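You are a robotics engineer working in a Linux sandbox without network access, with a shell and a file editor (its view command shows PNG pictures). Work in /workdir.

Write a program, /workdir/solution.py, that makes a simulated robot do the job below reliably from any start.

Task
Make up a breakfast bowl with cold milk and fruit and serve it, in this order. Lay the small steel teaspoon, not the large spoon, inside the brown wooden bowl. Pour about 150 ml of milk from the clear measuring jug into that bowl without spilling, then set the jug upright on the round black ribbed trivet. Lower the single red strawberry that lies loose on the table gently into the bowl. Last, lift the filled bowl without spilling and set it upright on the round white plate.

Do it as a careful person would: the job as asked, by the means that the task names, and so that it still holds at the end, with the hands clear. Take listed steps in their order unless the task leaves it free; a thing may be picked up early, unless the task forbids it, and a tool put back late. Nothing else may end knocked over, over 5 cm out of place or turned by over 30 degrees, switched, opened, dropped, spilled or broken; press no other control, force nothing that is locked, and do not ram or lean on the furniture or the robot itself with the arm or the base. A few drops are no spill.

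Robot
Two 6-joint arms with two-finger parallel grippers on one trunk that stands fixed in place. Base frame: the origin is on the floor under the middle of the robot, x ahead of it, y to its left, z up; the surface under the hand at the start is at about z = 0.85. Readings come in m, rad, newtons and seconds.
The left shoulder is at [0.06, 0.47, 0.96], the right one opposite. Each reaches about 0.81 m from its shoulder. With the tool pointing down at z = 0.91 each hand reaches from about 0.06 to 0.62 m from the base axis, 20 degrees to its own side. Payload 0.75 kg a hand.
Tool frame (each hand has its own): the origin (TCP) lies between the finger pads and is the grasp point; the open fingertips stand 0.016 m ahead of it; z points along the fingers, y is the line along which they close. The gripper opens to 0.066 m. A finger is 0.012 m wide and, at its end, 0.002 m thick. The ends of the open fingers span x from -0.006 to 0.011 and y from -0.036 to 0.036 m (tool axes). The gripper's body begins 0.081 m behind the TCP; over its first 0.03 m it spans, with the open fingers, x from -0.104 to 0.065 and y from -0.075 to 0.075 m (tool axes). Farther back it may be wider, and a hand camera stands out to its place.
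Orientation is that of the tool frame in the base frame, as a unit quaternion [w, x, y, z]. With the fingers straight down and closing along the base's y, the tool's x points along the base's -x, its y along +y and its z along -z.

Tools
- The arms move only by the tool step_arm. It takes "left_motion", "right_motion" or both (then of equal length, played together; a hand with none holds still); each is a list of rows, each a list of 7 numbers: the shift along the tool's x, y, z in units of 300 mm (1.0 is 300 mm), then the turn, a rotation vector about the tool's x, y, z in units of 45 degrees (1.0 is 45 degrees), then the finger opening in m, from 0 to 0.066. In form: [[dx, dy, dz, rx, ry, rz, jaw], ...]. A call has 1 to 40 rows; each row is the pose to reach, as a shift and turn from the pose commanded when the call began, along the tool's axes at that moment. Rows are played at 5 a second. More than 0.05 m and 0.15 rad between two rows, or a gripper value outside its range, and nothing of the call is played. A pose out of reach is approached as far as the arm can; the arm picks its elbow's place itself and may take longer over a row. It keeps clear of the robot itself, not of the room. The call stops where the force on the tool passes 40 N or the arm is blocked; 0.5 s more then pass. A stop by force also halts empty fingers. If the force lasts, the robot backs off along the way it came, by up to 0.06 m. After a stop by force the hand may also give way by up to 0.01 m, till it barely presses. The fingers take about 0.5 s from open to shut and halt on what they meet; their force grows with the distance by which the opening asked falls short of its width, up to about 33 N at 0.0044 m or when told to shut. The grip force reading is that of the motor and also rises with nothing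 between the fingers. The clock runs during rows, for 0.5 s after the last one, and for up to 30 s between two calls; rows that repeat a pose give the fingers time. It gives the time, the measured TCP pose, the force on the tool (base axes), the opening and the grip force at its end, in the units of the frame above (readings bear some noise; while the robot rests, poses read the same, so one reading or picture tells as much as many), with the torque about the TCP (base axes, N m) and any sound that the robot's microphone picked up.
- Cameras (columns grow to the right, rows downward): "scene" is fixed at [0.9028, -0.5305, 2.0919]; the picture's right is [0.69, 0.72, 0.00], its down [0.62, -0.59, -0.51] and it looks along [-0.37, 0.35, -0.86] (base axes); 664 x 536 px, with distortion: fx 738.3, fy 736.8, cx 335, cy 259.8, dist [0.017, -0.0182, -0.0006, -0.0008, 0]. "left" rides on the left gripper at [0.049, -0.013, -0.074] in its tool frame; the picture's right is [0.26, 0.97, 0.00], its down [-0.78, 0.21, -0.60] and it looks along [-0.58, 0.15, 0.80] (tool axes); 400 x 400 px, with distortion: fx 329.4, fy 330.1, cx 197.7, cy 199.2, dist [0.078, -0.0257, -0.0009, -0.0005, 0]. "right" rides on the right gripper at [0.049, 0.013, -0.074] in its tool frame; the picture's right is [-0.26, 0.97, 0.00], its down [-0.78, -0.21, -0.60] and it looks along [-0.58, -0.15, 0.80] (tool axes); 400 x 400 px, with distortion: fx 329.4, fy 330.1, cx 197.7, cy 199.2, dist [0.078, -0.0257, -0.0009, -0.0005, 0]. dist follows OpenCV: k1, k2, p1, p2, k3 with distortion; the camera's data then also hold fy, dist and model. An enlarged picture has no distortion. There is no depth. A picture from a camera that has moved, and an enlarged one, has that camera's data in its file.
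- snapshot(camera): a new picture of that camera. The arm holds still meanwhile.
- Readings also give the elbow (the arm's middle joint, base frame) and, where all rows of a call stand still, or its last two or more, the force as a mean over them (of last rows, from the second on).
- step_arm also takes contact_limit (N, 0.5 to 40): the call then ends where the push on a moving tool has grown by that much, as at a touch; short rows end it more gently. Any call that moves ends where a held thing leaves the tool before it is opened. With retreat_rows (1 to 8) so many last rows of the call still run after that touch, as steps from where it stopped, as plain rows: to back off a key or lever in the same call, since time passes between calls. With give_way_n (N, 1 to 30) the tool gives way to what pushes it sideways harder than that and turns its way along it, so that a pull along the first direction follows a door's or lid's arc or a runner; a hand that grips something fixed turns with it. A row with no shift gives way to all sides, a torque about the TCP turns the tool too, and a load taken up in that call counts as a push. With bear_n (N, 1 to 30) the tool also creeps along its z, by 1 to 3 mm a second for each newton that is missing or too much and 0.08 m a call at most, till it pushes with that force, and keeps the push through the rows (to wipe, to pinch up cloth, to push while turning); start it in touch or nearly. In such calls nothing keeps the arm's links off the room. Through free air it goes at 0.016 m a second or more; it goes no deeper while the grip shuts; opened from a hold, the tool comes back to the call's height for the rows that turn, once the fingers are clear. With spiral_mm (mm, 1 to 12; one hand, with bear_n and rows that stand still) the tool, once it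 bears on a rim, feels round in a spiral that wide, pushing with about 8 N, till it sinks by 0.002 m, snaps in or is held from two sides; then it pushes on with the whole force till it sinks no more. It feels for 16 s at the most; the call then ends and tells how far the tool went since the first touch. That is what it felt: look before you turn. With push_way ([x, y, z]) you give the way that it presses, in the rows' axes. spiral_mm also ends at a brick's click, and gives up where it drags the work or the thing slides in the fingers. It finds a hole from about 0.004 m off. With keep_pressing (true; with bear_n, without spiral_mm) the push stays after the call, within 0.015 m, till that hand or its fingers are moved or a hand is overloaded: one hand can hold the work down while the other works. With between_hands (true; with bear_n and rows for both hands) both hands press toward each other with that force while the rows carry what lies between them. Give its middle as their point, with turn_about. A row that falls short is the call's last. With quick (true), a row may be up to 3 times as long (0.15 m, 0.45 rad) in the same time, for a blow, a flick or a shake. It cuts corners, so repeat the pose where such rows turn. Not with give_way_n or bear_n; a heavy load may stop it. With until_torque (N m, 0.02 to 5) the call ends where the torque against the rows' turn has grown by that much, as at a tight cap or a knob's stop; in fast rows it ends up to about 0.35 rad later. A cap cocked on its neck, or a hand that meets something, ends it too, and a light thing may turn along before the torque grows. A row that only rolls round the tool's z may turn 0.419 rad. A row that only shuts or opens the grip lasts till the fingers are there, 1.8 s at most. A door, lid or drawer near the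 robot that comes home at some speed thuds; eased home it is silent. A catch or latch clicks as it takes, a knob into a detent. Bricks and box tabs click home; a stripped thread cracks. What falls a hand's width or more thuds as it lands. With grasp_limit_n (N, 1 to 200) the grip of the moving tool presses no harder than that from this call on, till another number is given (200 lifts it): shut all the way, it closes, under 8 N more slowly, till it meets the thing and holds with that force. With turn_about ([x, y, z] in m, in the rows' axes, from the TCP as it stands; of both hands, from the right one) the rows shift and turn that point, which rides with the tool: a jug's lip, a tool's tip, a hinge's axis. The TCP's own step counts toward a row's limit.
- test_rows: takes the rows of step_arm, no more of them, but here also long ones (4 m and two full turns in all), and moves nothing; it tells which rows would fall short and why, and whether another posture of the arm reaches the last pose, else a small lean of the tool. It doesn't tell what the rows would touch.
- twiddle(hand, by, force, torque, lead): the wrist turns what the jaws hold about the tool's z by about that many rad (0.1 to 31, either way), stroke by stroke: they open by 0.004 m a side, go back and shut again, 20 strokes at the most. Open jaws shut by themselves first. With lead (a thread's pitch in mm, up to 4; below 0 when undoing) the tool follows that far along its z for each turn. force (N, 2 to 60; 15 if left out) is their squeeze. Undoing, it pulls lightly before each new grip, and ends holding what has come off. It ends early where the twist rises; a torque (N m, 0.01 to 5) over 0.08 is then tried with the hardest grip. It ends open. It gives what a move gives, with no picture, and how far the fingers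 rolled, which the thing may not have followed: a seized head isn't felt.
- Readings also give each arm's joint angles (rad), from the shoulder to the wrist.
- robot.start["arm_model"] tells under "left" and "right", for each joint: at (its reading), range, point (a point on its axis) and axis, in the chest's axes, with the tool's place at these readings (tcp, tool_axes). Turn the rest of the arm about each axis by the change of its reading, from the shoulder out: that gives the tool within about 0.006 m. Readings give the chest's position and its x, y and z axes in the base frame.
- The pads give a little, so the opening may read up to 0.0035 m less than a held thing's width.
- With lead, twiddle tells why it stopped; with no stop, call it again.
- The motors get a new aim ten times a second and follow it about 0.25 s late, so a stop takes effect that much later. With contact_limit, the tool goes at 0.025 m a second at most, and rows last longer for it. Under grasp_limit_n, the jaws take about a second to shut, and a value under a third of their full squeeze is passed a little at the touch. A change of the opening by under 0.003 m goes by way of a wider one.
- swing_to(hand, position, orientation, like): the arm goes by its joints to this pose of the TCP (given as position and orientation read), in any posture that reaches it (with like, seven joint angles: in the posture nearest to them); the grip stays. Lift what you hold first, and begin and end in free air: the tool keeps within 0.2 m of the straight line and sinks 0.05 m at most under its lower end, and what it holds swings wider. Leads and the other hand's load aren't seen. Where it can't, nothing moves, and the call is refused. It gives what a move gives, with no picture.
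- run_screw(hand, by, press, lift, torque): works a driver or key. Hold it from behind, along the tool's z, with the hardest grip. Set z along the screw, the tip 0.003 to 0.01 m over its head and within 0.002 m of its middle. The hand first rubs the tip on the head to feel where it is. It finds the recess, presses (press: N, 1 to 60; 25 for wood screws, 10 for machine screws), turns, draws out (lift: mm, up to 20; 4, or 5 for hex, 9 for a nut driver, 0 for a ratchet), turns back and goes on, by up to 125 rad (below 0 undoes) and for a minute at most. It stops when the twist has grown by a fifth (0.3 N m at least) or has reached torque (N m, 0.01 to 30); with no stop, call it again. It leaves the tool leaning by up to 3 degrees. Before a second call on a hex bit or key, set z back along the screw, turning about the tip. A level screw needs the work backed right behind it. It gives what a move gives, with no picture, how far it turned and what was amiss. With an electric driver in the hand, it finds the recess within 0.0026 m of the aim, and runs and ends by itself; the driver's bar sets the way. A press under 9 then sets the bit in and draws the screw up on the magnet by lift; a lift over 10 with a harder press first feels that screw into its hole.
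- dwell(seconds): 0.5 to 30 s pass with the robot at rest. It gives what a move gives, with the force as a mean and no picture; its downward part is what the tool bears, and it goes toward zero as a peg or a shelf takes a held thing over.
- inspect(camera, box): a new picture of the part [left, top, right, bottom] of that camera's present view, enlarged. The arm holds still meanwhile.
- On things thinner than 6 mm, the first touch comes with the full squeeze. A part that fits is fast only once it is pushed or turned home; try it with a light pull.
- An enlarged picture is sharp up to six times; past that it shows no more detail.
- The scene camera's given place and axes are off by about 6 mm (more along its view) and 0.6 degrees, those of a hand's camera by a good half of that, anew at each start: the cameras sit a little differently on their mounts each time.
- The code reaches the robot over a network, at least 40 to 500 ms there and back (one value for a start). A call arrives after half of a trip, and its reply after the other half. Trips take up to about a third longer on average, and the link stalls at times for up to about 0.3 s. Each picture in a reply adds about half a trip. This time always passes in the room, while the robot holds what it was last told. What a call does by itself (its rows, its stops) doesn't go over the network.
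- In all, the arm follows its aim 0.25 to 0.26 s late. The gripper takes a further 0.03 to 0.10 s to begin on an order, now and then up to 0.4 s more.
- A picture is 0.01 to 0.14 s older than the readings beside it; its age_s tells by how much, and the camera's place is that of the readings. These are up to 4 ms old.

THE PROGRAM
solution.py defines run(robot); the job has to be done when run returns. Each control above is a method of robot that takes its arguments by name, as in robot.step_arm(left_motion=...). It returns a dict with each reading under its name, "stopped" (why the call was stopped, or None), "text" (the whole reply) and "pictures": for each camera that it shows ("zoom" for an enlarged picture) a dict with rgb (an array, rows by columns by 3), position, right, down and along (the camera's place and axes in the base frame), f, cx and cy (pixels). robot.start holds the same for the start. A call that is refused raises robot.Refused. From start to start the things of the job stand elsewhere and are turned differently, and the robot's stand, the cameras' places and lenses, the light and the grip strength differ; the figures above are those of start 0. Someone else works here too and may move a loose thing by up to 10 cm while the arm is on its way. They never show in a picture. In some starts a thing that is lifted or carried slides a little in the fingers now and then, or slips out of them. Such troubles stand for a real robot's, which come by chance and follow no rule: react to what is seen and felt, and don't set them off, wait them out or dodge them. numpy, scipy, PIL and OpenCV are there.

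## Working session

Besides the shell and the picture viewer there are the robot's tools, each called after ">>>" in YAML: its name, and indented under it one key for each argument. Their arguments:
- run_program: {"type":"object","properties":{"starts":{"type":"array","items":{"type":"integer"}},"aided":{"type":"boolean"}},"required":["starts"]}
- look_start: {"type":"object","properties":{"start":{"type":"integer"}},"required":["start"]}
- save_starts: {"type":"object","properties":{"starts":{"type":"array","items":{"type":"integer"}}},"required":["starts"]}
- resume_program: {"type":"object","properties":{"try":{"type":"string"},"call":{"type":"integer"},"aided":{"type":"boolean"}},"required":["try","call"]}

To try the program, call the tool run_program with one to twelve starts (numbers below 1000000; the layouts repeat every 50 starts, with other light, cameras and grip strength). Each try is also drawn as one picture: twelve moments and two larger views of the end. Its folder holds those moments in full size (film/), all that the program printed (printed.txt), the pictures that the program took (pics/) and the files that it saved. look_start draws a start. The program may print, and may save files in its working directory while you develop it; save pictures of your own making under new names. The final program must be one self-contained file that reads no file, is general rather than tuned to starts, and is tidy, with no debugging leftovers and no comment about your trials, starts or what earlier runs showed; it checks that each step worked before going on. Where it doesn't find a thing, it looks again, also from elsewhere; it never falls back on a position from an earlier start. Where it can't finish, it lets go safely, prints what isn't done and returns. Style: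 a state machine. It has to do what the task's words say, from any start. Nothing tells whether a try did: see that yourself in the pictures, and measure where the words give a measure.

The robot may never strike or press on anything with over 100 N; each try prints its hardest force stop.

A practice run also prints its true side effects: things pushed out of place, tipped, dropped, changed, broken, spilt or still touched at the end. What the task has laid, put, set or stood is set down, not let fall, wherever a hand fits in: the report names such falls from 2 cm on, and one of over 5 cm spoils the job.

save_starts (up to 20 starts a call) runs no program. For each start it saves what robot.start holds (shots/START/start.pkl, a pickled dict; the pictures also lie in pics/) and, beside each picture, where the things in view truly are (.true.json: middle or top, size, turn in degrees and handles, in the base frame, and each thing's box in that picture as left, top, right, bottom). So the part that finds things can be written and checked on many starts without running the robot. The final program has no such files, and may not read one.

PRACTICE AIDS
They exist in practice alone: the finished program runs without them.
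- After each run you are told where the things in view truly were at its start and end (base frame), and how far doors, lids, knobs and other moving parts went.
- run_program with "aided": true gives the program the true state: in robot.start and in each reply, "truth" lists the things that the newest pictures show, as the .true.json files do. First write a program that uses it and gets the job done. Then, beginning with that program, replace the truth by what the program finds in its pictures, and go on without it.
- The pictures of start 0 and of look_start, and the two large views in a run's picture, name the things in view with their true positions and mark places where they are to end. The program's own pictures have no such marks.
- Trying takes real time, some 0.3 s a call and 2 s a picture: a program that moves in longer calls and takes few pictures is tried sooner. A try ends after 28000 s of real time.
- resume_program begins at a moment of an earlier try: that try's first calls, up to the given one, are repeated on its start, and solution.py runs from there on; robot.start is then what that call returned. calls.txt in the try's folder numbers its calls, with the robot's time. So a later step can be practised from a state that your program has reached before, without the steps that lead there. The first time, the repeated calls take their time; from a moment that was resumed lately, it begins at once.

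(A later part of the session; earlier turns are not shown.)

```bash
cd /workdir && cat dev/src/b_things.py
```

```text
# ---------------------------------------------------------------- the things and how they are found

def ring(radius, height, count=24):
    return radius * heading(np.arange(count) * 2 * np.pi / count) + height * Z


def counter_grid(cell):
    """Places all over the part of the counter that the arms can reach."""
    return table_grid(np.arange(0.17, 0.85, cell), np.arange(-0.5, 0.52, cell))


def offsets(cell, count):
    steps = np.arange(-count, count + 1) * cell
    return table_grid(steps, steps, 0).reshape(-1, 3)


def peaks(scores, places, count, spacing):
    """Indices of the best scores, some way apart from each other."""
    scores, found = scores.ravel(), []
    for _ in range(count):
        found.append(np.argmax(scores))
        scores = np.where(apart(places, places[found[-1]]) < spacing, -np.inf, scores)
    return found


def pinches(spots, leans, pad):
    """Tool poses that close along each spot's y, leaning about it, with this point of the pads on the spot."""
    return combine(spots, turn(Y, rad(leans)), turn(Z, [0, np.pi]), turn(Y, np.pi), shift(pad, -1))


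class Thing:
    """A thing of the job, resting on the counter or on one of its bases. Its origin is where it rests.

    In its frame: GRIPS are the tool poses to hold it by, HULL is points on its outside, POSTS are
    upright tubes (top's middle, inner and outer radius) that the hands keep off, and TOP is the
    surface (radius, height) on which other things rest. JAWS are the openings to take and to
    leave it; held with FORCE, its width reads within WIDTH. SURE is the least score of a sighting.
    """

    name = ""
    GRIPS = HULL = POSTS = TOP = JAWS = WIDTH = None
    FORCE = 200
    SPEED = 0.12
    SURE = 0.35
    SEARCH = [(0.003, 10, [0]), (0.001, 4, [0]), (0.0003, 4, [0])]

    def __init__(self, *bases):
        self.bases, self.guests, self.frame, self.doubted = bases, [], None, False
        for base in bases:
            base.guests.append(self)

    @property
    def place(self):
        return origin(self.frame)

    @property
    def posts(self):
        posts = np.array(self.POSTS)
        return np.c_[apply(self.frame, posts[:, :3]), posts[:, 3:]]

    def lies_on(self, base, within=0.065):
        known = base in self.bases and self.frame is not None and base.frame is not None
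        return known and apart(self.place, base.place) < within

    @property
    def contents(self):
        return [guest for guest in self.guests if guest.lies_on(self)]

    def put(self, frame):
        """Notes that the thing, with all that lies on it, is now at this frame."""
        for guest in self.contents:
            guest.frame = frame @ inverse(self.frame) @ guest.frame
        self.frame, self.doubted = frame, False

    def weight(self, frame):
        """What a sighting at this frame counts: more where the thing is expected, unless that is in doubt."""
        if self.frame is None or apart(apply(frame, np.array(self.POSTS)[:, :3]), self.posts[:, :3]).max() > 0.025:
            return 1 / self.SURE
        return (0.87 if self.doubted else 1.22) / self.SURE

    def ground(self, points):
        """The height of the counter or the base under each point."""
        heights = np.full(points.shape[:-1], TABLE)
        for base in self.bases:
            if base.frame is not None:
                top = np.interp(apart(points, base.place), *np.transpose(base.TOP), right=-1)
                heights = np.maximum(heights, base.place[2] + top)
        return heights

    def resting(self, frames):
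        """These frames, set level and let down onto what is under them."""
        heights = np.minimum(self.ground(origin(frames)), TABLE + 0.02)
        return shift(Z, heights) @ shift(origin(frames) * (1, 1, 0)) @ turn(Z, bearing(frames[..., 0]))

    def fit(self, view, frame):
        """The frame that fits the picture best near the given one, and how sure that is."""
        for cell, count, yaws in self.SEARCH:
            places = origin(frame) + offsets(cell, count)
            frames = self.resting(combine(shift(places), turn(Z, bearing(frame[:, 0]) + rad(yaws))))
            scores = self.score(view, frames, cell)
            frame = frames[np.argmax(scores)]
        return frame, scores.max()

    def evidence(self, view):
        """Points on the thing at its frame, and how well the picture bears them out: about 1 if it does."""
        scores = self.score(view, shift(offsets(0.001, 3)) @ self.frame, 0.001)
        return self.outline(view, self.frame[None])[0], scores.max() / self.SURE

    def missing(self, views, obstacles):
        """Whether these pictures show enough of the thing's place, and too little of the thing there."""
        balance = 0
        for view in views:
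            points, seen = self.evidence(view)
            share = view.shows(points, obstacles)
            LOG('   present', self.name, view.rgb.shape[0], 'share', share, 'ratio', seen / max(share, .01))  #DEV
            if share > 0.45:
                balance += seen - 0.7 * share
        return balance < 0


class RoundThing(Thing):
    """A thing found by the outline of its PROFILE (radius, height) in one measure of colour."""

    PROFILE = COLOUR = None
    STEP = 0.05
    AROUND = ring(1, 0, 40)

    def outline(self, view, frames):
        radius, height = np.transpose(self.PROFILE)
        toward = view.eye - origin(frames)
        slope = toward @ self.AROUND.T / toward[:, 2:]
        outer = np.argmax((radius - height * slope[..., None]) / (toward[:, 2:, None] - height), -1)
        return origin(frames)[:, None] + radius[outer, None] * self.AROUND + height[outer, None] * Z

    def contrast(self, view, outlines, width):
        image = getattr(view, self.COLOUR)
        step = view.sample(image, outlines - width * self.AROUND) - view.sample(image, outlines + width * self.AROUND)
        return np.nan_to_num(np.maximum(step / (np.abs(step) + self.STEP), -0.1)).mean(-1)

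    def score(self, view, frames, cell):
        width = max(1.3 * cell, 1.5 * view.footprint(origin(frames[0])), 0.001)
        return self.contrast(view, self.outline(view, frames), width)

    def candidates(self, view):
        frames = self.resting(shift(counter_grid(0.006).reshape(-1, 3)))
        return frames[peaks(self.score(view, frames, 0.004), origin(frames), 3, 0.04)]


class Bowl(RoundThing):
    name = "wooden bowl"
    PROFILE = [(0.0764, 0.063), (0.076, 0.058), (0.0723, 0.045), (0.066, 0.03), (0.0568, 0.018),
               (0.0463, 0.008), (0.033, 0)]
    TOP = np.array([(0, 0.007), (0.03, 0.008), (0.0425, 0.013), (0.0525, 0.022), (0.061, 0.033),
                    (0.0665, 0.046), (0.0705, 0.063), (0.0764, 0.0631)])
    COLOUR = "brown"
    SURE = 0.3
    GRIPS = pinches(combine(turn(Z, rad(np.arange(0, 360, 20))), shift((0.072, 0, 0.055)), turn(Y, rad(13)),
                            turn(Z, rad(90))), [-36, -18, 0, 18, 36], (0.003, 0, 0.002))
    HULL = np.concatenate([ring(*circle, 16) for circle in PROFILE[::2]])
    POSTS = [(0, 0, 0.012, 0, 0.042), (0, 0, 0.022, 0.044, 0.054), (0, 0, 0.038, 0.056, 0.064),
             (0, 0, 0.063, 0.066, 0.077)]
    JAWS, WIDTH, SPEED = (0.03, 0.026), (0.002, 0.014), 0.06

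    def milk_scores(self, view, place, levels):
        """How well the edge of milk at each of these levels is seen against the wood."""
        radii = np.interp(levels, *self.TOP.T[::-1])
        edges = place + radii[:, None, None] * self.AROUND + levels[:, None, None] * Z
        sights = view.eye - edges
        seen = apart(edges + sights * (place[2] + 0.063 - edges[..., 2:]) / sights[..., 2:], place) < 0.066
        scores = 0
        for width in (0.001, 0.002, 0.004):
            step = view.sample(view.white, edges - width * self.AROUND)
            step -= view.sample(view.white, edges + width * self.AROUND)
            scores += (np.clip(np.nan_to_num(step) / 0.6, 0, 1) * seen).sum(1) / (seen.sum(1) + 8) / 3
        return scores

    def millilitres(self, level):
        levels = np.linspace(self.TOP[0, 1], level, 200)
        return 1e6 * np.pi * np.mean(np.interp(levels, *self.TOP.T[::-1]) ** 2) * (level - levels[0])


class Plate(RoundThing):
    name = "plate"
    PROFILE = [(0.0997, 0.021)]
    COLOUR = "white"
    SURE = 0.3
    POSTS = [(0, 0, 0.022, 0, 0.1)]
    TOP = [(0.05, 0.007), (0.1, 0.021)]


class Trivet(RoundThing):
    name = "trivet"
    PROFILE = [(0.0899, 0.0175), (0.0896, 0.0128)]
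    COLOUR = "dark"
    STEP = 0.12
    POSTS = [(0, 0, 0.018, 0, 0.09)]
    TOP = [(0, 0.018), (0.09, 0.018)]


class Strawberry(RoundThing):
    """A cone on its side. Its x axis points from the tip to the leaves."""

    name = "strawberry"
    PROFILE = [(0.011, 0.004), (0.016, 0.015), (0.011, 0.026)]
    COLOUR = "red"
    STEP = 0.2
    AXIS = shift(Z, 0.0135) @ turn(Y, rad(69))
    SHAPE = apply(AXIS, np.concatenate([ring(radius / 1000, along / 1000, 12) for radius, along in (
        (2, -19), (7, -15), (11.5, -8), (14.8, 0), (16.2, 7), (15, 13), (10, 17))]))
    LEAVES = apply(AXIS, ring(0.006, 0.019, 12))
    SURE = 0.19
    GRIPS = pinches(shift((0.006, 0, 0.0158)), [-35, -18, 0, 18, 35], (0.004, 0, 0.01))
    HULL = SHAPE[::5]
    POSTS = [(0, 0, 0.032, 0, 0.02)]
    JAWS, WIDTH, FORCE = (0.054, 0.042), (0.018, 0.042), 6

    def fit(self, view, frame):
        place = origin(super().fit(view, frame)[0])
        frames = shift(place) @ turn(Z, rad(np.arange(0, 360, 7.5)))
        shapes, moves = apply(frames, self.SHAPE), offsets(0.001, 8)[:, None, None]
        slopes = (shapes - view.eye) / (view.eye - shapes)[..., 2:]
        outlines = np.take_along_axis(shapes, np.argmax(slopes @ self.AROUND.T, 1)[..., None], 1) + moves
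        leaves = (view.sample(view.green, apply(frames, self.LEAVES) + moves) > 1.1).mean(-1)
        scores = np.mean([self.contrast(view, outlines, width) for width in (0.001, 0.002, 0.004)], 0)
        move, yaw = np.unravel_index(np.argmax(scores + 0.15 * leaves), scores.shape)
        bowls = [base for base in self.bases if isinstance(base, Bowl) and base.frame is not None]
        above_milk = 0.55 if any(apart(place, bowl.place) < 0.05 for bowl in bowls) else 1
        return shift(moves[move, 0, 0]) @ frames[yaw], scores[move, yaw] / above_milk

    def evidence(self, view):
        points = apply(self.frame, self.SHAPE)
        return points, (view.sample(view.saturation, points) > 0.3).mean() / 0.87


class Jug(RoundThing):
    """Found by the milk in it. Its x axis points from the spout to the handle."""

    name = "jug"
    COLOUR = "white"
    SURE = 0.4
    FULL = 250
    LIP = np.array([-0.072, 0, 0.143])
    HANDLE = np.array([(0.063, 0, 0.1355), (0.072, 0, 0.1355), (0.081, 0, 0.1355), (0.089, 0, 0.133),
                       (0.094, 0, 0.127)] + [(0.0955, 0, z) for z in np.arange(0.12, 0.035, -0.007)])
    SCALE = np.array([(0.051 + 0.062 * z) * heading(rad(-a)) + z * Z
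                      for mark in (0.0675, 0.096, 0.1225) for z in mark + np.arange(-0.004, 0.004, 0.0006)
                      for a in np.arange(78, 112)])
    GRIPS = np.concatenate([pinches(shift((0.0955, 0, height)) @ turn(Z, rad(90)), [-lean, lean], (0.003, 0, short))
                            for lean, height, short in ((42, 0.087, 0.006), (52, 0.098, 0), (64, 0.1, 0), (76, 0.1, 0))])
    HULL = np.concatenate([ring(0.051 + 0.062 * z, z, 12) for z in np.linspace(-0.012, 0.145, 5)]
                          + [HANDLE[::4], [LIP]])
    POSTS = [(0, 0, 0.145, 0, 0.06), (-0.055, 0, 0.145, 0, 0.018), (0.085, 0, 0.14, 0, 0.017)]
    JAWS, WIDTH, SPEED = (0.03, 0.025), (0.005, 0.016), 0.07

    def __init__(self, *bases):
        super().__init__(*bases)
        self.fill(self.FULL)

    def fill(self, millilitres):
        level = 0.005 + millilitres / 7500
        self.PROFILE = [(0.048, 0.005), (0.0478 + 0.062 * level, level)]

    def fit(self, view, frame):
        frame, sure = super().fit(view, frame)
        if sure < self.SURE:
            return frame, sure
        places = origin(frame) + offsets(0.0007, 12)
        scores = self.contrast(view, self.outline(view, shift(places)), 0.001)
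        for circle in (self.PROFILE[1], (0.0595, 0.145)):
            scores += 0.6 * view.alignment(places[:, None] + ring(*circle, 48)).mean(1)
        frames = shift(places[np.argmax(scores)]) @ turn(Z, rad(np.arange(0, 360, 0.75)))
        scores = self.heading_scores(view, frames)
        self.debug = scores  #DEV
        return frames[np.argmax(scores)], sure

    def heading_scores(self, view, frames):
        """How well the handle, the spout and the red scale are seen with the jug so turned."""
        along = unit(np.gradient(self.HANDLE, axis=0))
        thin = np.cross(along, Y)
        side = np.cross(along, apply(inverse(frames), view.eye)[:, None] - self.HANDLE)
        side = unit(np.stack([0.005 * (side * thin).sum(-1), 0.01 * side[..., 1]], -1))
        side = 0.005 * side[..., :1] * thin + 0.01 * side[..., 1:] * Y
        handle = sum(view.alignment(apply(frames, self.HANDLE + sign * side)).mean(1) for sign in (1, -1)) / 2
        angles = rad(np.arange(-26, 27, 4))
        spout = -heading(angles) * (0.06 + 0.0125 * np.exp(-(angles / rad(17)) ** 2))[:, None] + 0.144 * Z
        tint = (view.soft[..., 0] - view.soft[..., 1]) / (view.soft[..., 0] + 60)
        marks = np.clip(tint - cv2.morphologyEx(tint, cv2.MORPH_OPEN, np.ones((11, 11))) - 0.02, 0, 0.04) / 0.04
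        scale = np.nan_to_num(view.sample(marks, apply(frames, self.SCALE))).mean(1)
        return handle + 0.3 * view.alignment(apply(frames, spout)).mean(1) + scale


class Teaspoon(Thing):
    """Found by the run of its edges. Its origin is under the scoop, its handle along -x."""

    name = "teaspoon"
    SIDE = np.array([(-116, 0, 2.8), (-114, 3.3, 2.6), (-109, 4.7, 2), (-98, 4.8, 2.3), (-87, 4.6, 3.3),
                     (-76, 4.2, 5), (-66, 3.8, 6.8), (-56, 3.2, 8.7), (-46, 2.7, 10.5), (-36, 2.3, 11.9),
                     (-25, 2.4, 12), (-21, 7, 10.5), (-16, 11, 9.6), (-8, 13.8, 9), (0, 14.5, 9),
                     (8, 13.3, 9), (16, 10, 9.2), (21, 5.5, 9.4), (23.5, 0, 9.5)]) / 1000
    OUTLINE = np.r_[SIDE, SIDE[-2::-1] * (1, -1, 1)]
    CROSSWISE = [0, 10, 16, 17, 18, 19, 25, 35]
    SCOOP = offsets(0.002, 5) * (1.4, 0.9, 1) + 0.006 * Z
    SURE = 0.42
    SEARCH = [(0.003, 6, np.arange(0, 360, 2.5)), (0.001, 6, np.arange(-4, 4.1, 0.8)),
              (0.0004, 3, np.arange(-1, 1.1, 0.25))]
    GRIPS = pinches(shift((-0.054, 0, 0.0095)), [-42, -30, -15, 0, 15, 30, 42], (0.004, 0, 0.0095))
    HULL = OUTLINE[::2]
    POSTS = [(0, 0, 0.01, 0, 0.018)] + [(x, 0, z + 0.002, 0, 0.007) for x, _, z in SIDE[1:11]]
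    JAWS, WIDTH = (0.03, 0.022), (0.0015, 0.013)

    def resting(self, frames):
        """As for any thing, with the handle leaning on whatever is under it."""
        frames, along = super().resting(frames), np.arange(0.05, 0.115, 0.002)
        slope = ((self.ground(apply(frames, np.outer(along, -X))) - frames[..., 2, 3:]) / (along + 0.011)).max(-1)
        slope = np.minimum(slope, 0.75)
        return frames @ shift(Z, 0.011 * slope) @ turn(Y, np.arctan(slope))

    def outline(self, view, frames):
        return apply(frames, self.OUTLINE)

    def score(self, view, frames, cell):
        dull = view.sample(view.busy, apply(frames, self.SIDE[1:-1] * (1, 0, 1))) < 0.2
        return view.alignment(self.outline(view, frames), 0.3 * cell).mean(1) - 0.4 * dull.mean(1) ** 2

    def fit(self, view, frame):
        """Unlike ribs and long edges, a spoon has crosswise edges, no edges beside it and a shiny scoop."""
        frame, score = super().fit(view, frame)
        crosswise = view.alignment(apply(frame, self.OUTLINE))[self.CROSSWISE].mean()
        beside = view.alignment(apply(frame @ shift(Y, [-0.024, -0.018, 0.018, 0.024]), self.OUTLINE)).mean()
        detail = np.abs(view.bright - blur(view.bright, 0.003 / view.footprint(origin(frame))))
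        glint, speckle = np.nan_to_num(view.sample(np.dstack([view.soft.min(2), detail]), apply(frame, self.SCOOP))).T
        shine = 0.6 * glint.max() / 255 + 0.75 * np.minimum(speckle / 0.08, 1).mean()
        return frame, (score + 0.7 * crosswise - beside + shine) / 4

    def candidates(self, view):
        """Frames whose scoop lies on a patch of colourless glints."""
        places = counter_grid(0.0015)
        flat = view.sample(view.rgb, places + 0.006 * Z)
        grey = np.nan_to_num(flat.mean(2))
        other = ~(blur(np.ptp(flat, axis=2), 3) < 0.25 * blur(grey, 3))
        other |= blur(grey, 6) < 0.4 * np.percentile(grey[grey >= min(5, grey.max())], 70)
        glints = np.sqrt(np.abs(cv2.cornerMinEigenVal(np.log(grey + 60), 5))) * ~other
        places = places.reshape(-1, 3)
        return shift(sorted(places[peaks(blur(glints, 6), places, 5, 0.04)], key=norm))
```

```bash
cd /workdir && cat dev/src/c_arm.py
```

```text
# ---------------------------------------------------------------- arms

class Kinematics:
    """Waist, shoulder, elbow and a roll-pitch-roll wrist; all angles right-handed."""

    def __init__(self, model, chest):
        self.used = [i for i, (low, high) in enumerate(model["range"]) if high > low]
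        mirror = np.sign(model["axis"][0][2])
        self.sign = np.array([mirror, 1, 1, mirror, 1, mirror])
        self.limits = np.sort(np.array(model["range"])[self.used] * self.sign[:, None], 1)
        shoulder, elbow, wrist = np.array(model["point"])[self.used][[1, 2, 4]]
        self.shoulder = shoulder + chest
        self.upper = np.linalg.norm(elbow - shoulder)
        self.fore = np.linalg.norm(wrist - elbow)
        self.hand = np.linalg.norm(model["tcp"] - wrist)
        self.crook = np.arccos((elbow - shoulder)[2] / self.upper) - model["at"][1]

    def angles(self, reading):
        return np.array(reading)[self.used] * self.sign

    def reading(self, q):
        reading = np.zeros(7)
        reading[self.used] = q * self.sign
        return reading.tolist()

    def chain(self, q):
        """The tool's pose, and a point on and the axis of each joint."""
        q = np.moveaxis(q, -1, 0)
        waist = shift(self.shoulder) @ turn(Z, q[0])
        elbow = waist @ turn(Y, q[1] + self.crook) @ shift(Z, self.upper)
        wrist = elbow @ turn(Y, q[2] - self.crook) @ shift(Z, self.fore) @ turn(Z, q[3])
        tool = wrist @ turn(Y, q[4]) @ turn(Z, q[5]) @ shift(Z, self.hand)
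        frames = np.stack([waist, waist, elbow, wrist, wrist, tool @ shift(Z, -self.hand)], -3)
        return tool, origin(frames), np.einsum("...jab,jb->...ja", frames[..., :3, :3], [Z, Y, Y, Z, Y, Z])

    def forward(self, q):
        return self.chain(q)[0]

    def reach(self, wrist):
        """The first three angles that bring the wrist to this point, or as near as can be."""
        wrist = wrist - self.shoulder
        cos = ((wrist ** 2).sum(-1) - self.upper ** 2 - self.fore ** 2) / (2 * self.upper * self.fore)
        bend = np.arccos(np.clip(cos, -1, 1))
        lean = np.arctan2(apart(wrist, 0), wrist[..., 2])
        lean -= np.arctan2(self.fore * np.sin(bend), self.upper + self.fore * np.cos(bend))
        return [bearing(wrist), lean - self.crook, bend + self.crook]

    def solve(self, tool, branch):
        """The posture for this pose whose wrist is pitched to the side given by branch, 1 or -1."""
        arm = self.reach(apply(tool, -self.hand * Z))
        m = np.swapaxes(turn(Z, arm[0]) @ turn(Y, arm[1] + arm[2]), -1, -2) @ tool
        wrist = [bearing(branch * m[..., 2]), branch * np.arccos(np.clip(m[..., 2, 2], -1, 1)),
                 bearing(branch * m[..., 2, :2] * (-1, 1))]
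        return np.stack(arm + wrist, -1)

    def raised(self, q, heights):
        """Postures like q with the wrist higher by each of these heights."""
        wrist = self.chain(q)[1][-1] - self.shoulder
        higher = wrist + np.outer(heights, Z)
        higher[:, :2] *= np.minimum(np.sqrt(np.maximum(max(norm(wrist), 0.56) ** 2 - higher[:, 2:] ** 2, 0.01))
                                    / apart(wrist, 0), 1)
        return np.c_[np.stack(self.reach(higher + self.shoulder), 1), np.tile(q[3:], (len(higher), 1))]

    def room(self, path):
        """The least angle along a path to a joint's end, a straight elbow or a straight wrist."""
        ends = np.minimum(path - self.limits[:, 0], self.limits[:, 1] - path).min(-1)
        room = np.min([ends, (path[..., 2] - self.crook) / 2 - 0.1, np.abs(path[..., 4]) - 0.15], 0).min(-1)
        return np.where(np.abs(np.diff(path, axis=-2)).max((-1, -2), initial=0) < 1.2, room, -1)


class PoseError:
    """How far the tool truly lies from its reading, learnt from the poses that were seen.

    A Gaussian process whose main part is linear in the offsets and the sag of the joints and
    in the misplacement of the arm's foot, of the tool and of the scene camera.
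    """

    SPREAD = np.repeat([0.03, 0.008, 0.015, 0.003, 0.0007, 0.005, 0.01], [6, 6, 3, 3, 3, 3, 3])
    LOCAL = np.repeat([0.002, 0.008], 3)
    NOISE = np.repeat([0.0004, 0.002], 3)

    def __init__(self, kinematics):
        self.kinematics = kinematics
        self.seen = []

    def basis(self, q):
        tool, points, axes = self.kinematics.chain(q)
        levers, frame = origin(tool)[..., None, :] - points, np.swapaxes(tool[..., :3, :3], -1, -2)
        zero = np.zeros_like(frame)
        eye, swept = zero + np.eye(3), np.cross(axes, levers)
        load = np.cross(axes, apply(tool, np.array([[-0.01, 0, -0.11]])) - points)[..., 2]
        sag = np.tanh(load / [1, 0.4, 0.3, 0.04, 0.04, 0.005])[..., None]
        twists = np.block([[swept, axes], [swept * sag, axes * sag], [eye * (1, 1, 0.1), zero],
                           [np.cross(eye, levers[..., :1, :]), eye], [frame, zero], [zero, frame],
                           [eye * (origin(tool) - TABLE * Z)[..., None, :], zero]])
        return np.swapaxes(twists, -1, -2) * self.SPREAD

    def kinship(self, q):
        return np.exp(-0.5 * (((self.postures - q[..., None, :]) / [0.4, 0.3, 0.4, 0.6, 0.5, 0.8]) ** 2).sum(-1))

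    def add(self, q, twist, covariance):
        self.seen.append((q, self.basis(q), twist, covariance + np.diag(self.NOISE ** 2)))
        self.postures = np.array([seen[0] for seen in self.seen])
        basis = np.concatenate([seen[1] for seen in self.seen])
        kernel = basis @ basis.T + np.kron(self.kinship(self.postures), np.diag(self.LOCAL ** 2))
        for i, seen in enumerate(self.seen):
            kernel[6 * i:6 * i + 6, 6 * i:6 * i + 6] += seen[3]
        weights = np.linalg.solve(kernel, np.concatenate([seen[2] for seen in self.seen]))
        self.linear, self.local = basis.T @ weights, weights.reshape(-1, 6) * self.LOCAL ** 2

    def at(self, q):
        return self.basis(q) @ self.linear + self.kinship(q) @ self.local if self.seen else np.zeros(6)


# The three edges that outline a fingertip in the hand camera; y counts from the pad outward.
FINGER_EDGES = np.array([[[14.7, 15.5, -14.0], [8.6, 3.25, 15.4]],
                         [[8.6, 0.05, 15.4], [-0.7, 0.05, 15.4]],
                         [[-0.7, 0.05, 15.4], [-14.7, 3.9, -24.0]]]) / 1000


def fit_camera_mount(view, opening):
    """How far the camera sits off its given place, from a view posed in the tool's frame."""
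    along = np.linspace(0.12, 0.88, 10)[:, None]
    finger = FINGER_EDGES[:, :1] * (1 - along) + FINGER_EDGES[:, 1:] * along + (0, opening / 2, 0)
    points = np.r_[finger, finger * (1, -1, 1)]
    uv = view.project(points)
    normals = unit(uv[:, -1:] - uv[:, :1])[..., ::-1] * (-1, 1) * np.repeat([1, -1], 3)[:, None, None]
    points, normals = points.reshape(-1, 3), np.repeat(normals[:, 0], len(along), 0)
    trials = np.mgrid[-12:13:1.5, -12:13:1.5, -18:19:3].reshape(3, -1).T / 1000 @ view.pose[:3, :3].T
    uv = view.project(points - trials[:, None])
    contrast = pixels(view.dark, uv - 4 * normals) - pixels(view.dark, uv + 4 * normals)
    offset = trials[np.argmax(np.clip(np.nan_to_num(contrast), -0.3, 0.3).mean(1))]
    for reach in (10, 5, 4):
        steps = np.arange(-reach, reach + 0.1, 0.33)
        uv = view.project(points - offset)
        at, drop = steepest_drop(pixels(view.dark, uv[:, None] + normals[:, None] * steps[:, None]), steps)
        fit = least_squares(lambda x: (((view.project(points - x) - uv) * normals).sum(1) - at) * (drop > 0.04),
                            offset, loss="soft_l1", x_scale=1e-3)
        offset = fit.x
    return offset, np.mean((drop > 0.04) & (np.abs(fit.fun) < 1))


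class Arm:
    """One arm with its hand camera. Poses are true ones; the readings are corrected for."""

    FRICTION = np.array([0.003, 0.012, 0.004, 0.003, 0.003, 0.003])
    FINGER = np.array([(4, 2, 16)] + [(x, y, z) for half, y, z in ((10, 8, 0), (17, 16, -20), (30, 24, -55))
                                      for x in (-half, half)]) / 1000
    BODY = np.array([(x, y, z) for x in (-38, 33) for y in (-75, -38, 0, 38, 75) for z in (-78, -100)]
                    + [(x, y, z) for x, z in ((-113, -113), (-100, -96), (-70, -137), (62, -83), (50, -68))
                       for y in (-25, 25)]) / 1000

    def __init__(self, robot, side, readings):
        self.robot, self.side, self.readings = robot, side, readings
        self.kin = Kinematics(robot.start["arm_model"][side], np.array(robot.start["chest position"]))
        self.error = PoseError(self.kin)
        self.parked = np.array([0.7 * np.sign(self.kin.shoulder[1]), -0.3, 1.6, 0, 1.7, 0])
        self.counter = None
        self.mounts = []
        self.jaw = OPEN
        self.strain = np.zeros(6)
        self.load = self.grip = None

    def read(self, name):
        return self.readings[f"{self.side}_{name}"]

    @property
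    def q(self):
        return self.kin.angles(self.read("joint angles"))

    @property
    def read_tool(self):
        return pose(Rotation.from_quat(np.roll(self.read("orientation"), -1)).as_matrix(), self.read("position"))

    @property
    def tool(self):
        return nudge(self.read_tool, self.error.at(self.q))

    @property
    def carried(self):
        """The frame of the thing in the hand; grip is the tool's pose in that frame."""
        return self.tool @ inverse(self.grip)

    def hand(self, jaw):
        """Points on the hand, in the tool's frame."""
        finger = self.FINGER + jaw / 2 * Y
        return np.r_[finger, finger * (1, -1, 1), self.BODY]

    def clouds(self):
        """Points about each part of the arm, and about its load."""
        hand, count = apply(self.tool, self.hand(self.read("opening"))), len(self.FINGER)
        clouds = np.split(hand, [count, 2 * count])
        joints = np.r_[self.kin.chain(self.q)[1][1:4], [apply(self.tool, -0.13 * Z)]]
        for link in zip(joints, joints[1:]):
            clouds.append(np.concatenate([end + side * np.eye(3) for end in link for side in (0.045, -0.045)]))
        return clouds + ([apply(self.carried, self.load.HULL)] if self.load else [])

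    # -- seeing

    def mounted(self, data):
        """The picture, posed in the tool's frame."""
        view = View(data)
        view = view.placed(inverse(self.read_tool) @ view.pose)
        if len(self.mounts) < 5 and self.read("opening") > 0.06:
            offset, support = fit_camera_mount(view, self.read("opening"))
            if support > 0.6:
                self.mounts.append(offset)
        return view.placed(shift(np.median(self.mounts or [np.zeros(3)], 0)) @ view.pose)

    def look(self):
        """A new picture of the hand camera, which also tells where the hand is."""
        reply = self.robot.snapshot(camera=self.side)
        view = self.mounted(reply["pictures"][self.side])
        self.learn(view, self.q, self.read_tool)
        KEEP(self.side, view.placed(self.tool @ view.pose), reply, self.tool)  #DEV
        return view.placed(self.tool @ view.pose)

    def learn(self, view, q, read_tool):
        guess = nudge(read_tool, self.error.at(q))
        found = self.counter.locate(view.placed(guess @ view.pose), 30 if self.error.seen else 70)
        if not found:
            LOG('  ', self.side, 'look: no match')  #DEV
            return
        camera, rays, points = found
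        tool = camera @ inverse(view.pose)
        errors = [sighting_error(nudge(tool, step) @ view.pose, rays, points) for step in 1e-5 * np.eye(7, 6)]
        slopes = (np.array(errors[:6]) - errors[6]) / 1e-5
        patches = len(np.unique(np.round(points / 0.04), axis=0))
        covariance = inverse(slopes @ slopes.T) * 2 * len(points) / patches * (1 + (80 / len(points)) ** 4)
        covariance[:3, :3] += np.eye(3) * (0.006 * norm(points.mean(0) - origin(tool))) ** 2
        self.error.add(q, gap(read_tool, tool), covariance)
        LOG('  ', self.side, 'look', len(points), 'err', FMT(gap(read_tool, tool)), 'new', FMT(gap(guess, tool)), 'sd', FMT(np.sqrt(np.diag(covariance))))  #DEV

    # -- moving

    def solve(self, tools, branch=None):
        """The postures that truly bring the tool to these poses."""
        branch = branch or np.sign(self.q[4])
        q = self.kin.solve(tools, branch)
        for _ in range(2):
            q = self.kin.solve(nudge(tools, -self.error.at(q)), branch)
        return q

    def note(self, reply):
        """Takes over the readings of a reply; False if the call was stopped."""
        self.readings.update(reply)
        if reply["stopped"] or 'sound' in reply['text']: LOG('STOP', reply["stopped"], [l for l in reply['text'].split('\n') if 'sound' in l], self.read('contact_force'))  #DEV
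        if reply["stopped"]:
            self.strain = np.zeros(6)
        if self.load and self.read("opening") < self.load.WIDTH[0]:
            raise Trouble(f"the {self.unload().name} slipped out of the fingers")
        return not reply["stopped"]

    def command(self, rows, **options):
        motion = [[*map(float, row), self.jaw] for row in rows]
        return self.note(self.robot.step_arm(**{f"{self.side}_motion": motion}, **options))

    def play(self, path, speed=0.25):
        """Runs through the postures, easing in and out, each joint led by its friction."""
        path = np.r_[[self.q], path]
        tools = self.kin.forward(path)
        steps = gap(tools[:-1], tools[1:])
        cost = np.max([norm(steps[:, :3], axis=1), 0.35 * norm(steps[:, 3:], axis=1),
                       0.15 * np.abs(np.diff(path, axis=0)).max(1)], 0)
        least = np.maximum(norm(steps[:, :3], axis=1) / 0.16, norm(steps[:, 3:], axis=1) / 0.48)
        clock = np.r_[0, np.cumsum(np.maximum(cost / speed, least) + 1e-9)]
        phase = np.linspace(0, 1, int(clock[-1] * 5) + 4)
        times = clock[-1] * phase ** 2 * (3 - 2 * phase)
        path = np.stack([np.interp(times, clock, joint) for joint in path.T], 1)
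        strains = [self.strain]
        for step in np.diff(path, axis=0):
            strains.append(np.clip(strains[-1] + 3 * step, -self.FRICTION, self.FRICTION))
        aims = self.kin.forward(path + strains - self.strain)
        for first in range(0, len(aims) - 1, 40):
            rows = gap(np.eye(4), inverse(aims[first]) @ aims[first + 1:first + 41])
            if not self.command(rows / np.repeat([0.3, np.pi / 4], 3)):
                return False
        self.strain = np.clip(strains[-1] + path[-1] - self.q, -self.FRICTION, self.FRICTION)
        return True

    def follow(self, tools, speed=0.1):
        """Through these poses; False if it was stopped."""
        path = self.solve(tools)
        if self.kin.room(path) < -0.09:
            raise Trouble("a pose is out of reach")
        done = self.play(path, speed)
        if VERBOSE: LOG('      step', self.side, tools[-1][:3, 3], FMT(gap(tools[-1], self.tool)), self.read('contact_force'))  #DEV
        return done

    def miss(self, goal):
        twist = gap(self.tool, goal)
        return max(norm(twist[:3]), 0.1 * norm(twist[3:]))

    def move(self, goal, within=0.004, speed=0.1, slack=0.008):
        """Straight to the goal, correcting until the tool is there."""
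        pushed = 0
        while self.miss(goal) > within and pushed < 0.04:
            self.follow(line(self.tool, goal), speed)
            pushed += max(self.miss(goal), 0.006)
        if self.miss(goal) > within + slack:
            raise Trouble("the arm is held up")

    def swing(self, q):
        """By the joints to the posture q."""
        tool = self.kin.forward(q)
        self.strain = np.zeros(6)
        return self.note(self.robot.swing_to(
            hand=self.side, position=origin(tool).tolist(), like=self.kin.reading(q),
            orientation=np.roll(Rotation.from_matrix(tool[:3, :3]).as_quat(), 1).tolist()))

    def set_jaw(self, opening, force=200):
        self.jaw, self.load = opening, None
        self.command(np.zeros((5 if opening else 10, 6)), grasp_limit_n=force)
        return self.read("opening")

    def back_off(self, goal):
        """Straight toward the goal, as far as that is in reach."""
        tools = line(self.tool, goal)
        tools = tools[np.logical_and.accumulate(self.kin.room(self.solve(tools)[:, None]) > -0.09)]
        if len(tools):
            self.follow(tools, 0.06)

    def grasp(self, thing, grip):
        """Shuts the fingers, which centre the thing between them."""
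        width = self.set_jaw(0, thing.FORCE)
        LOG('   width', width, self.read('finger_force'))  #DEV
        if not thing.WIDTH[0] < width < thing.WIDTH[1]:
            self.set_jaw(thing.JAWS[0])
            thing.doubted = True
            raise Trouble(f"the fingers did not close on the {thing.name}")
        reached = inverse(thing.frame) @ self.tool
        self.load, self.grip = thing, reached @ shift(Y, origin(inverse(reached) @ grip)[1])

    def unload(self):
        thing, self.load = self.load, None
        thing.put(thing.resting(self.carried))
        return thing

    def release(self, rise):
        """Opens the fingers and takes them off the thing: up by so much, or else a little way back."""
        goal = shift(Z, rise) @ self.tool if rise else self.tool @ shift(Z, -0.02)
        self.set_jaw(self.unload().JAWS[1])
        self.back_off(goal)
```

```bash
cd /workdir && cat dev/src/d_plan.py dev/src/z_dev.py
```

```text
# ---------------------------------------------------------------- planning

APPROACH = 0.07
LIFT = 0.035
TIGHT = 10  # The cost of a way that may brush something.
ALL_ROUND = turn(Z, rad(np.arange(0, 360, 15)))


def descents(frames, height):
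    """For each frame, the way down onto it from that height."""
    return shift(Z, np.linspace(height, 0, 3)) @ frames[:, None]


def tipped(degrees):
    """The jug's frame when tipped so far, in a frame at the bowl whose x points toward the jug."""
    back = np.interp(degrees, [0, 30, 45, 60], [0.095, 0.05, 0.03, 0.02])
    high = np.interp(degrees, [0, 15, 30, 45, 60], [0.183, 0.173, 0.153, 0.126, 0.1])
    return shift(X, back) @ shift(Z, high) @ turn(Y, -rad(degrees)) @ shift(-Jug.LIP)


def segment_distance(points, start, end):
    along, points = (end - start)[..., None, :], points - start[..., None, :]
    share = np.clip((points * along).sum(-1) / (along ** 2).sum(-1), 0, 1)
    return norm(points - share[..., None] * along, axis=-1)


class Planner:
    """Chooses grips, postures and ways that are in reach and keep clear of the other things.

    A stage is a stack of alternatives, each a short run of frames for the held thing.
    """

    def __init__(self, arms, things):
        self.arms, self.things = arms, things
        self.tried = []

    @staticmethod
    def limbs(tool, joints):
        """Points along the forearm and the back of the hand."""
        elbow, wrist, palm = joints[..., 2, :], joints[..., 3, :], apply(tool, -0.13 * Z)
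        return np.concatenate([np.linspace(elbow, wrist, 7, axis=-2), np.linspace(wrist, palm, 3, axis=-2)], -2)

    def points(self, arm, q):
        tool, joints, _ = arm.kin.chain(q)
        return np.concatenate([apply(tool, arm.hand(OPEN)), self.limbs(tool, joints)], -2)

    def swept(self, arm, frames):
        """Points that the arm and its load pass while that goes through these frames."""
        return np.vstack([*self.points(arm, arm.solve(frames @ arm.grip)), *apply(frames, arm.load.HULL)])

    def distance(self, points, arm, skip):
        """From the nearest of the points to anything but this arm and the things in skip."""
        other = self.arms[arm is self.arms[0]]
        tool, joints, _ = other.kin.chain(other.q)
        posts = [thing.posts for thing in self.things if thing.frame is not None and thing not in skip]
        posts.append([(*point + 0.04 * Z, 0, 0.06) for point in self.limbs(tool, joints)[::2]])
        posts.append([(*apply(tool, -0.07 * Z) + 0.08 * Z, 0, 0.12), (*arm.kin.shoulder + 0.03 * Z, 0, 0.085)])
        least = np.inf
        for *top, inner, outer in np.concatenate(posts):
            radius, above = apart(points, top), points[..., 2] - top[2]
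            beside = np.maximum(radius - outer, inner - radius) if inner else radius - outer
            outside = np.hypot(np.maximum(beside, 0), np.maximum(above, 0))
            least = np.minimum(least, outside + np.minimum(np.maximum(beside, above), 0))
        return least.min(-1)

    def clearance(self, arm, q, thing=None, grip=None, support=None):
        """The free space in each posture, about a hand that is empty, at a thing or gripping it."""
        tool, joints, _ = arm.kin.chain(q)
        tool = nudge(tool, arm.error.at(q))
        jaw = OPEN if thing is None else thing.JAWS[grip is not None]
        hand, limbs = apply(tool, arm.hand(jaw)), self.limbs(tool, joints)
        lowest = (hand[..., -len(arm.BODY):, 2] if thing else hand[..., 2]).min(-1)
        moving = [thing] if grip is None else [thing, *thing.contents]
        gaps = [self.distance(hand, arm, moving), self.distance(limbs, arm, moving) - 0.035,
                lowest - TABLE, limbs[..., 2].min(-1) - TABLE - 0.04]
        if grip is not None:
            load = apply(tool @ inverse(grip), thing.HULL)
            gaps.append(self.distance(load, arm, [*moving, support, *(support.contents if support else [])]))
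            hand = np.concatenate([hand, load], -2)
        for link in (1, 2):
            gaps.append(segment_distance(hand, joints[..., link, :], joints[..., link + 1, :]).min(-1) - 0.035)
        return np.min(gaps, 0)

    def rate(self, arm, tools, branch, *held):
        """The postures for these runs of poses and how awkward each run is; infinite if impossible."""
        paths, cost = arm.kin.solve(tools, branch), np.full(len(tools), np.inf)
        hopeful = arm.kin.room(paths) > -0.101
        hopeful &= norm(apply(tools, -arm.kin.hand * Z) - arm.kin.shoulder, axis=-1).max(1) < 0.62
        if hopeful.any():
            paths[hopeful] = arm.solve(tools[hopeful], branch)
            room, free = arm.kin.room(paths[hopeful]), self.clearance(arm, paths[hopeful], *held).min(1)
            awkward = np.maximum(1 - room / 0.25, 0) ** 2 + 3 * np.maximum(1 - free / 0.025, 0) ** 2
            awkward += 6 * np.maximum(0.9 + arm.kin.crook - paths[hopeful, :, 2].min(1), 0) ** 2
            cost[hopeful] = np.where((room > 0) & (free > -0.005), awkward + TIGHT * (free < 0.002), np.inf)
        return paths, cost

    def carry(self, arm, thing, grip, q, start, end):
        """Postures that take a thing from one frame to another, level and low where that can be."""
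        spin = gap(start, end)[5]
        share = np.linspace(0, 1, 25)
        aside = np.cross(Z, unit(origin(end) - origin(start)))
        ways = [(6 * rise + abs(bulge) + 0.03 * abs(yaw), rise, bulge, yaw) for rise in (0, 0.02, 0.06, 0.1)
                for bulge in (0, 0.04, -0.04, 0.09, -0.09, 0.15, -0.15) for yaw in (spin, spin - np.copysign(2 * np.pi, spin))]
        runs = []
        for _, rise, bulge, yaw in ways:
            rest = gap(start, turn(Z, -yaw) @ end)[3:]
            places = np.linspace(origin(start), origin(end), 25) + np.outer(np.sin(np.pi * share), bulge * aside)
            places[:, 2] = places[:, 2].max() + rise
            across = shift(places) @ turn(Z, share * yaw) @ turn(rest, share) @ pose(start[:3, :3])
            runs.append(np.r_[shift(origin(across[0]) - origin(start), share[3::5]) @ start, across,
                              shift(origin(across[-1]) - origin(end), share[20::-5]) @ end])
        paths, cost = self.rate(arm, np.array(runs) @ grip, np.sign(q[4]), thing, grip)
        cost += [3 * way[0] for way in ways]
        return paths[np.argmin(cost)], cost.min()

    def deliver(self, arm, thing, grip, q, start, stages):
        """The cost of all the (stage, support) to come, the first one's frames and the way there."""
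        if not stages:
            return 0, None, None
        stage, support = stages[0]
        paths, cost = self.rate(arm, stage @ grip, np.sign(q[4]), thing, grip, support)
        cost += 0.05 * np.abs(paths[:, 0] - q).sum(1)
        best = (np.inf, None, None)
        for i in np.argsort(cost)[:10]:
            if cost[i] + 0.3 * len(stages) >= best[0]:
                break
            way, effort = self.carry(arm, thing, grip, q, start, stage[i, 0])
            if cost[i] + effort < best[0]:
                effort += self.deliver(arm, thing, grip, paths[i, 0], stage[i, 0], stages[1:])[0]
            best = min(best, (cost[i] + effort, stage[i], way), key=lambda plan: plan[0])
        return best

    def take(self, thing, stages):
        """The arm, grip and posture to start from that best serve all the (stage, support) to come."""
        grips, frame = thing.GRIPS, thing.frame
        lifted = shift(Z, LIFT) @ frame
        tools = np.stack([frame @ grips @ shift(Z, -APPROACH), frame @ grips, lifted @ grips], 1)
        worn = np.array([max(sum(np.array_equal(grip, tried) for tried in self.tried) - 1, 0) for grip in grips])
        choices = []
        for arm in self.arms:
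            for branch in (1, -1):
                paths, cost = self.rate(arm, tools, branch, thing)
                cost += 1 + grips[:, 2, 2] + 0.5 * worn
                for i in np.flatnonzero(np.isfinite(cost)):
                    hope, q = cost[i], paths[i, -1]
                    for stage, support in stages:
                        postures, costs = self.rate(arm, stage @ grips[i], branch, thing, grips[i], support)
                        costs += 0.05 * np.abs(postures[:, 0] - q).sum(1)
                        hope, q = hope + costs.min(), postures[np.argmin(costs), 0]
                    choices.append((hope, cost[i], arm, grips[i], paths[i]))
        best = (np.inf, None, None, None)
        for count, (hope, cost, arm, grip, path) in enumerate(sorted(choices, key=lambda choice: choice[0])):
            if hope + 0.2 >= best[0] or count > (5 if np.isfinite(best[0]) else 20):
                break
            cost += self.deliver(arm, thing, grip, path[-1], lifted, stages)[0]
            best = min(best, (cost, arm, grip, path[0]), key=lambda plan: plan[0])
        self.tried.append(best[2])
        return best

    def transit(self, arm, goal):
        """Postures up, across and down that take the empty hand to the posture goal."""
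        needed = min(0.04, self.clearance(arm, np.array([arm.q, goal])).min() - 0.004)
        ways = []
        for height in np.arange(0.95, 1.41, 0.05):
            up, down = (arm.kin.raised(q, np.linspace(0, max(height - arm.kin.chain(q)[1][-1, 2], 0), 8))
                        for q in (arm.q, goal))
            way = up, np.linspace(up[-1], down[-1], 40), down[::-1]
            free = [self.clearance(arm, part) for part in way]
            spare = min(np.concatenate(free).min() - needed, free[1][4:-4].min() - 0.04)
            ways.append((min(spare, 0) - 0.01 * height, way))
        return max(ways, key=lambda way: way[0])[1]

    def vantage(self, arm, target, like, shunned):
        """A posture like the given one whose camera looks at the target, away from the shunned points."""
        above = turn(Y, rad(201)) @ shift([(0.08, 0, -0.24), (0.1, 0, -0.3)])
        tools = combine(shift(target), ALL_ROUND[::2], turn(Y, rad([15, 30, 42])), ALL_ROUND[::2], above)
        paths, cost = self.rate(arm, tools[:, None], np.sign(like[4]))
        cost += 0.06 * np.abs(paths[:, 0] - like)[:, 3:].sum(1) + apart(apply(tools, -0.07 * Z), target)
        if shunned is not None:
            cost += 20 * np.maximum(0.12 - KDTree(shunned).query(self.points(arm, paths[:, 0]))[0].min(1), 0)
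        return paths[np.argmin(cost), 0] if np.isfinite(cost.min()) else None
import pickle as _pk, time as _time  #DEV
np.set_printoptions(suppress=True, linewidth=200, precision=3, legacy='1.25')  #DEV
VERBOSE = True  #DEV
def FMT(t): return '[%.1f %.1f %.1f | %.1f %.1f %.1f]' % (*(t[:3] * 1000), *np.degrees(t[3:]))  #DEV
_logf = None  #DEV
def LOG(*a):  #DEV
    global _logf  #DEV
    if _logf is None: _logf = open('log.txt', 'w')  #DEV
    print(*[round(float(x), 4) if isinstance(x, (float, np.floating)) else x for x in a], file=_logf, flush=True)  #DEV
_kept, _true = [], {}  #DEV
def KEEP(kind, view, reply, tool=None):  #DEV
    for t in reply.get('truth', []):  #DEV
        if 'centre' in t: _true[t['name']] = t  #DEV
    _kept.append(dict(kind=kind, jpg=cv2.imencode('.png', view.rgb.astype(np.uint8))[1], pose=view.pose, focal=view.focal, centre=view.centre, dist=view.dist, truth=dict(_true), tool=tool))  #DEV
def TRUE(thing, frame):  #DEV
    t = _true.get({'jug': 'measuring jug', 'plate': 'side plate'}.get(thing.name, thing.name))  #DEV
    if not t: return '#%d' % (len(_kept) - 1)  #DEV
    c = apply(frame, np.array({'jug': (.0145, 0, .0725), 'wooden bowl': (0, 0, .0315), 'teaspoon': (-.046, 0, .007), 'strawberry': (0, 0, .013), 'plate': (0, 0, .01), 'trivet': (0, 0, .009)}[thing.name]))  #DEV
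    return '#%d true-est [%.0f %.0f %.0f] yaw %.0f tilt %s/%.1f' % (len(_kept) - 1, *((t['centre'] - c) * 1000), np.degrees(wrap(rad(t['yaw']) - bearing(frame[:3, 0]))), t['tilt'], np.degrees(np.arccos(min(1, frame[2, 2]))))  #DEV
def DUMP(): _pk.dump(_kept, open('views.pkl', 'wb'))  #DEV
def wrap(angle): return (angle + np.pi) % (2 * np.pi) - np.pi  #DEV
_t0 = _time.time()  #DEV
```

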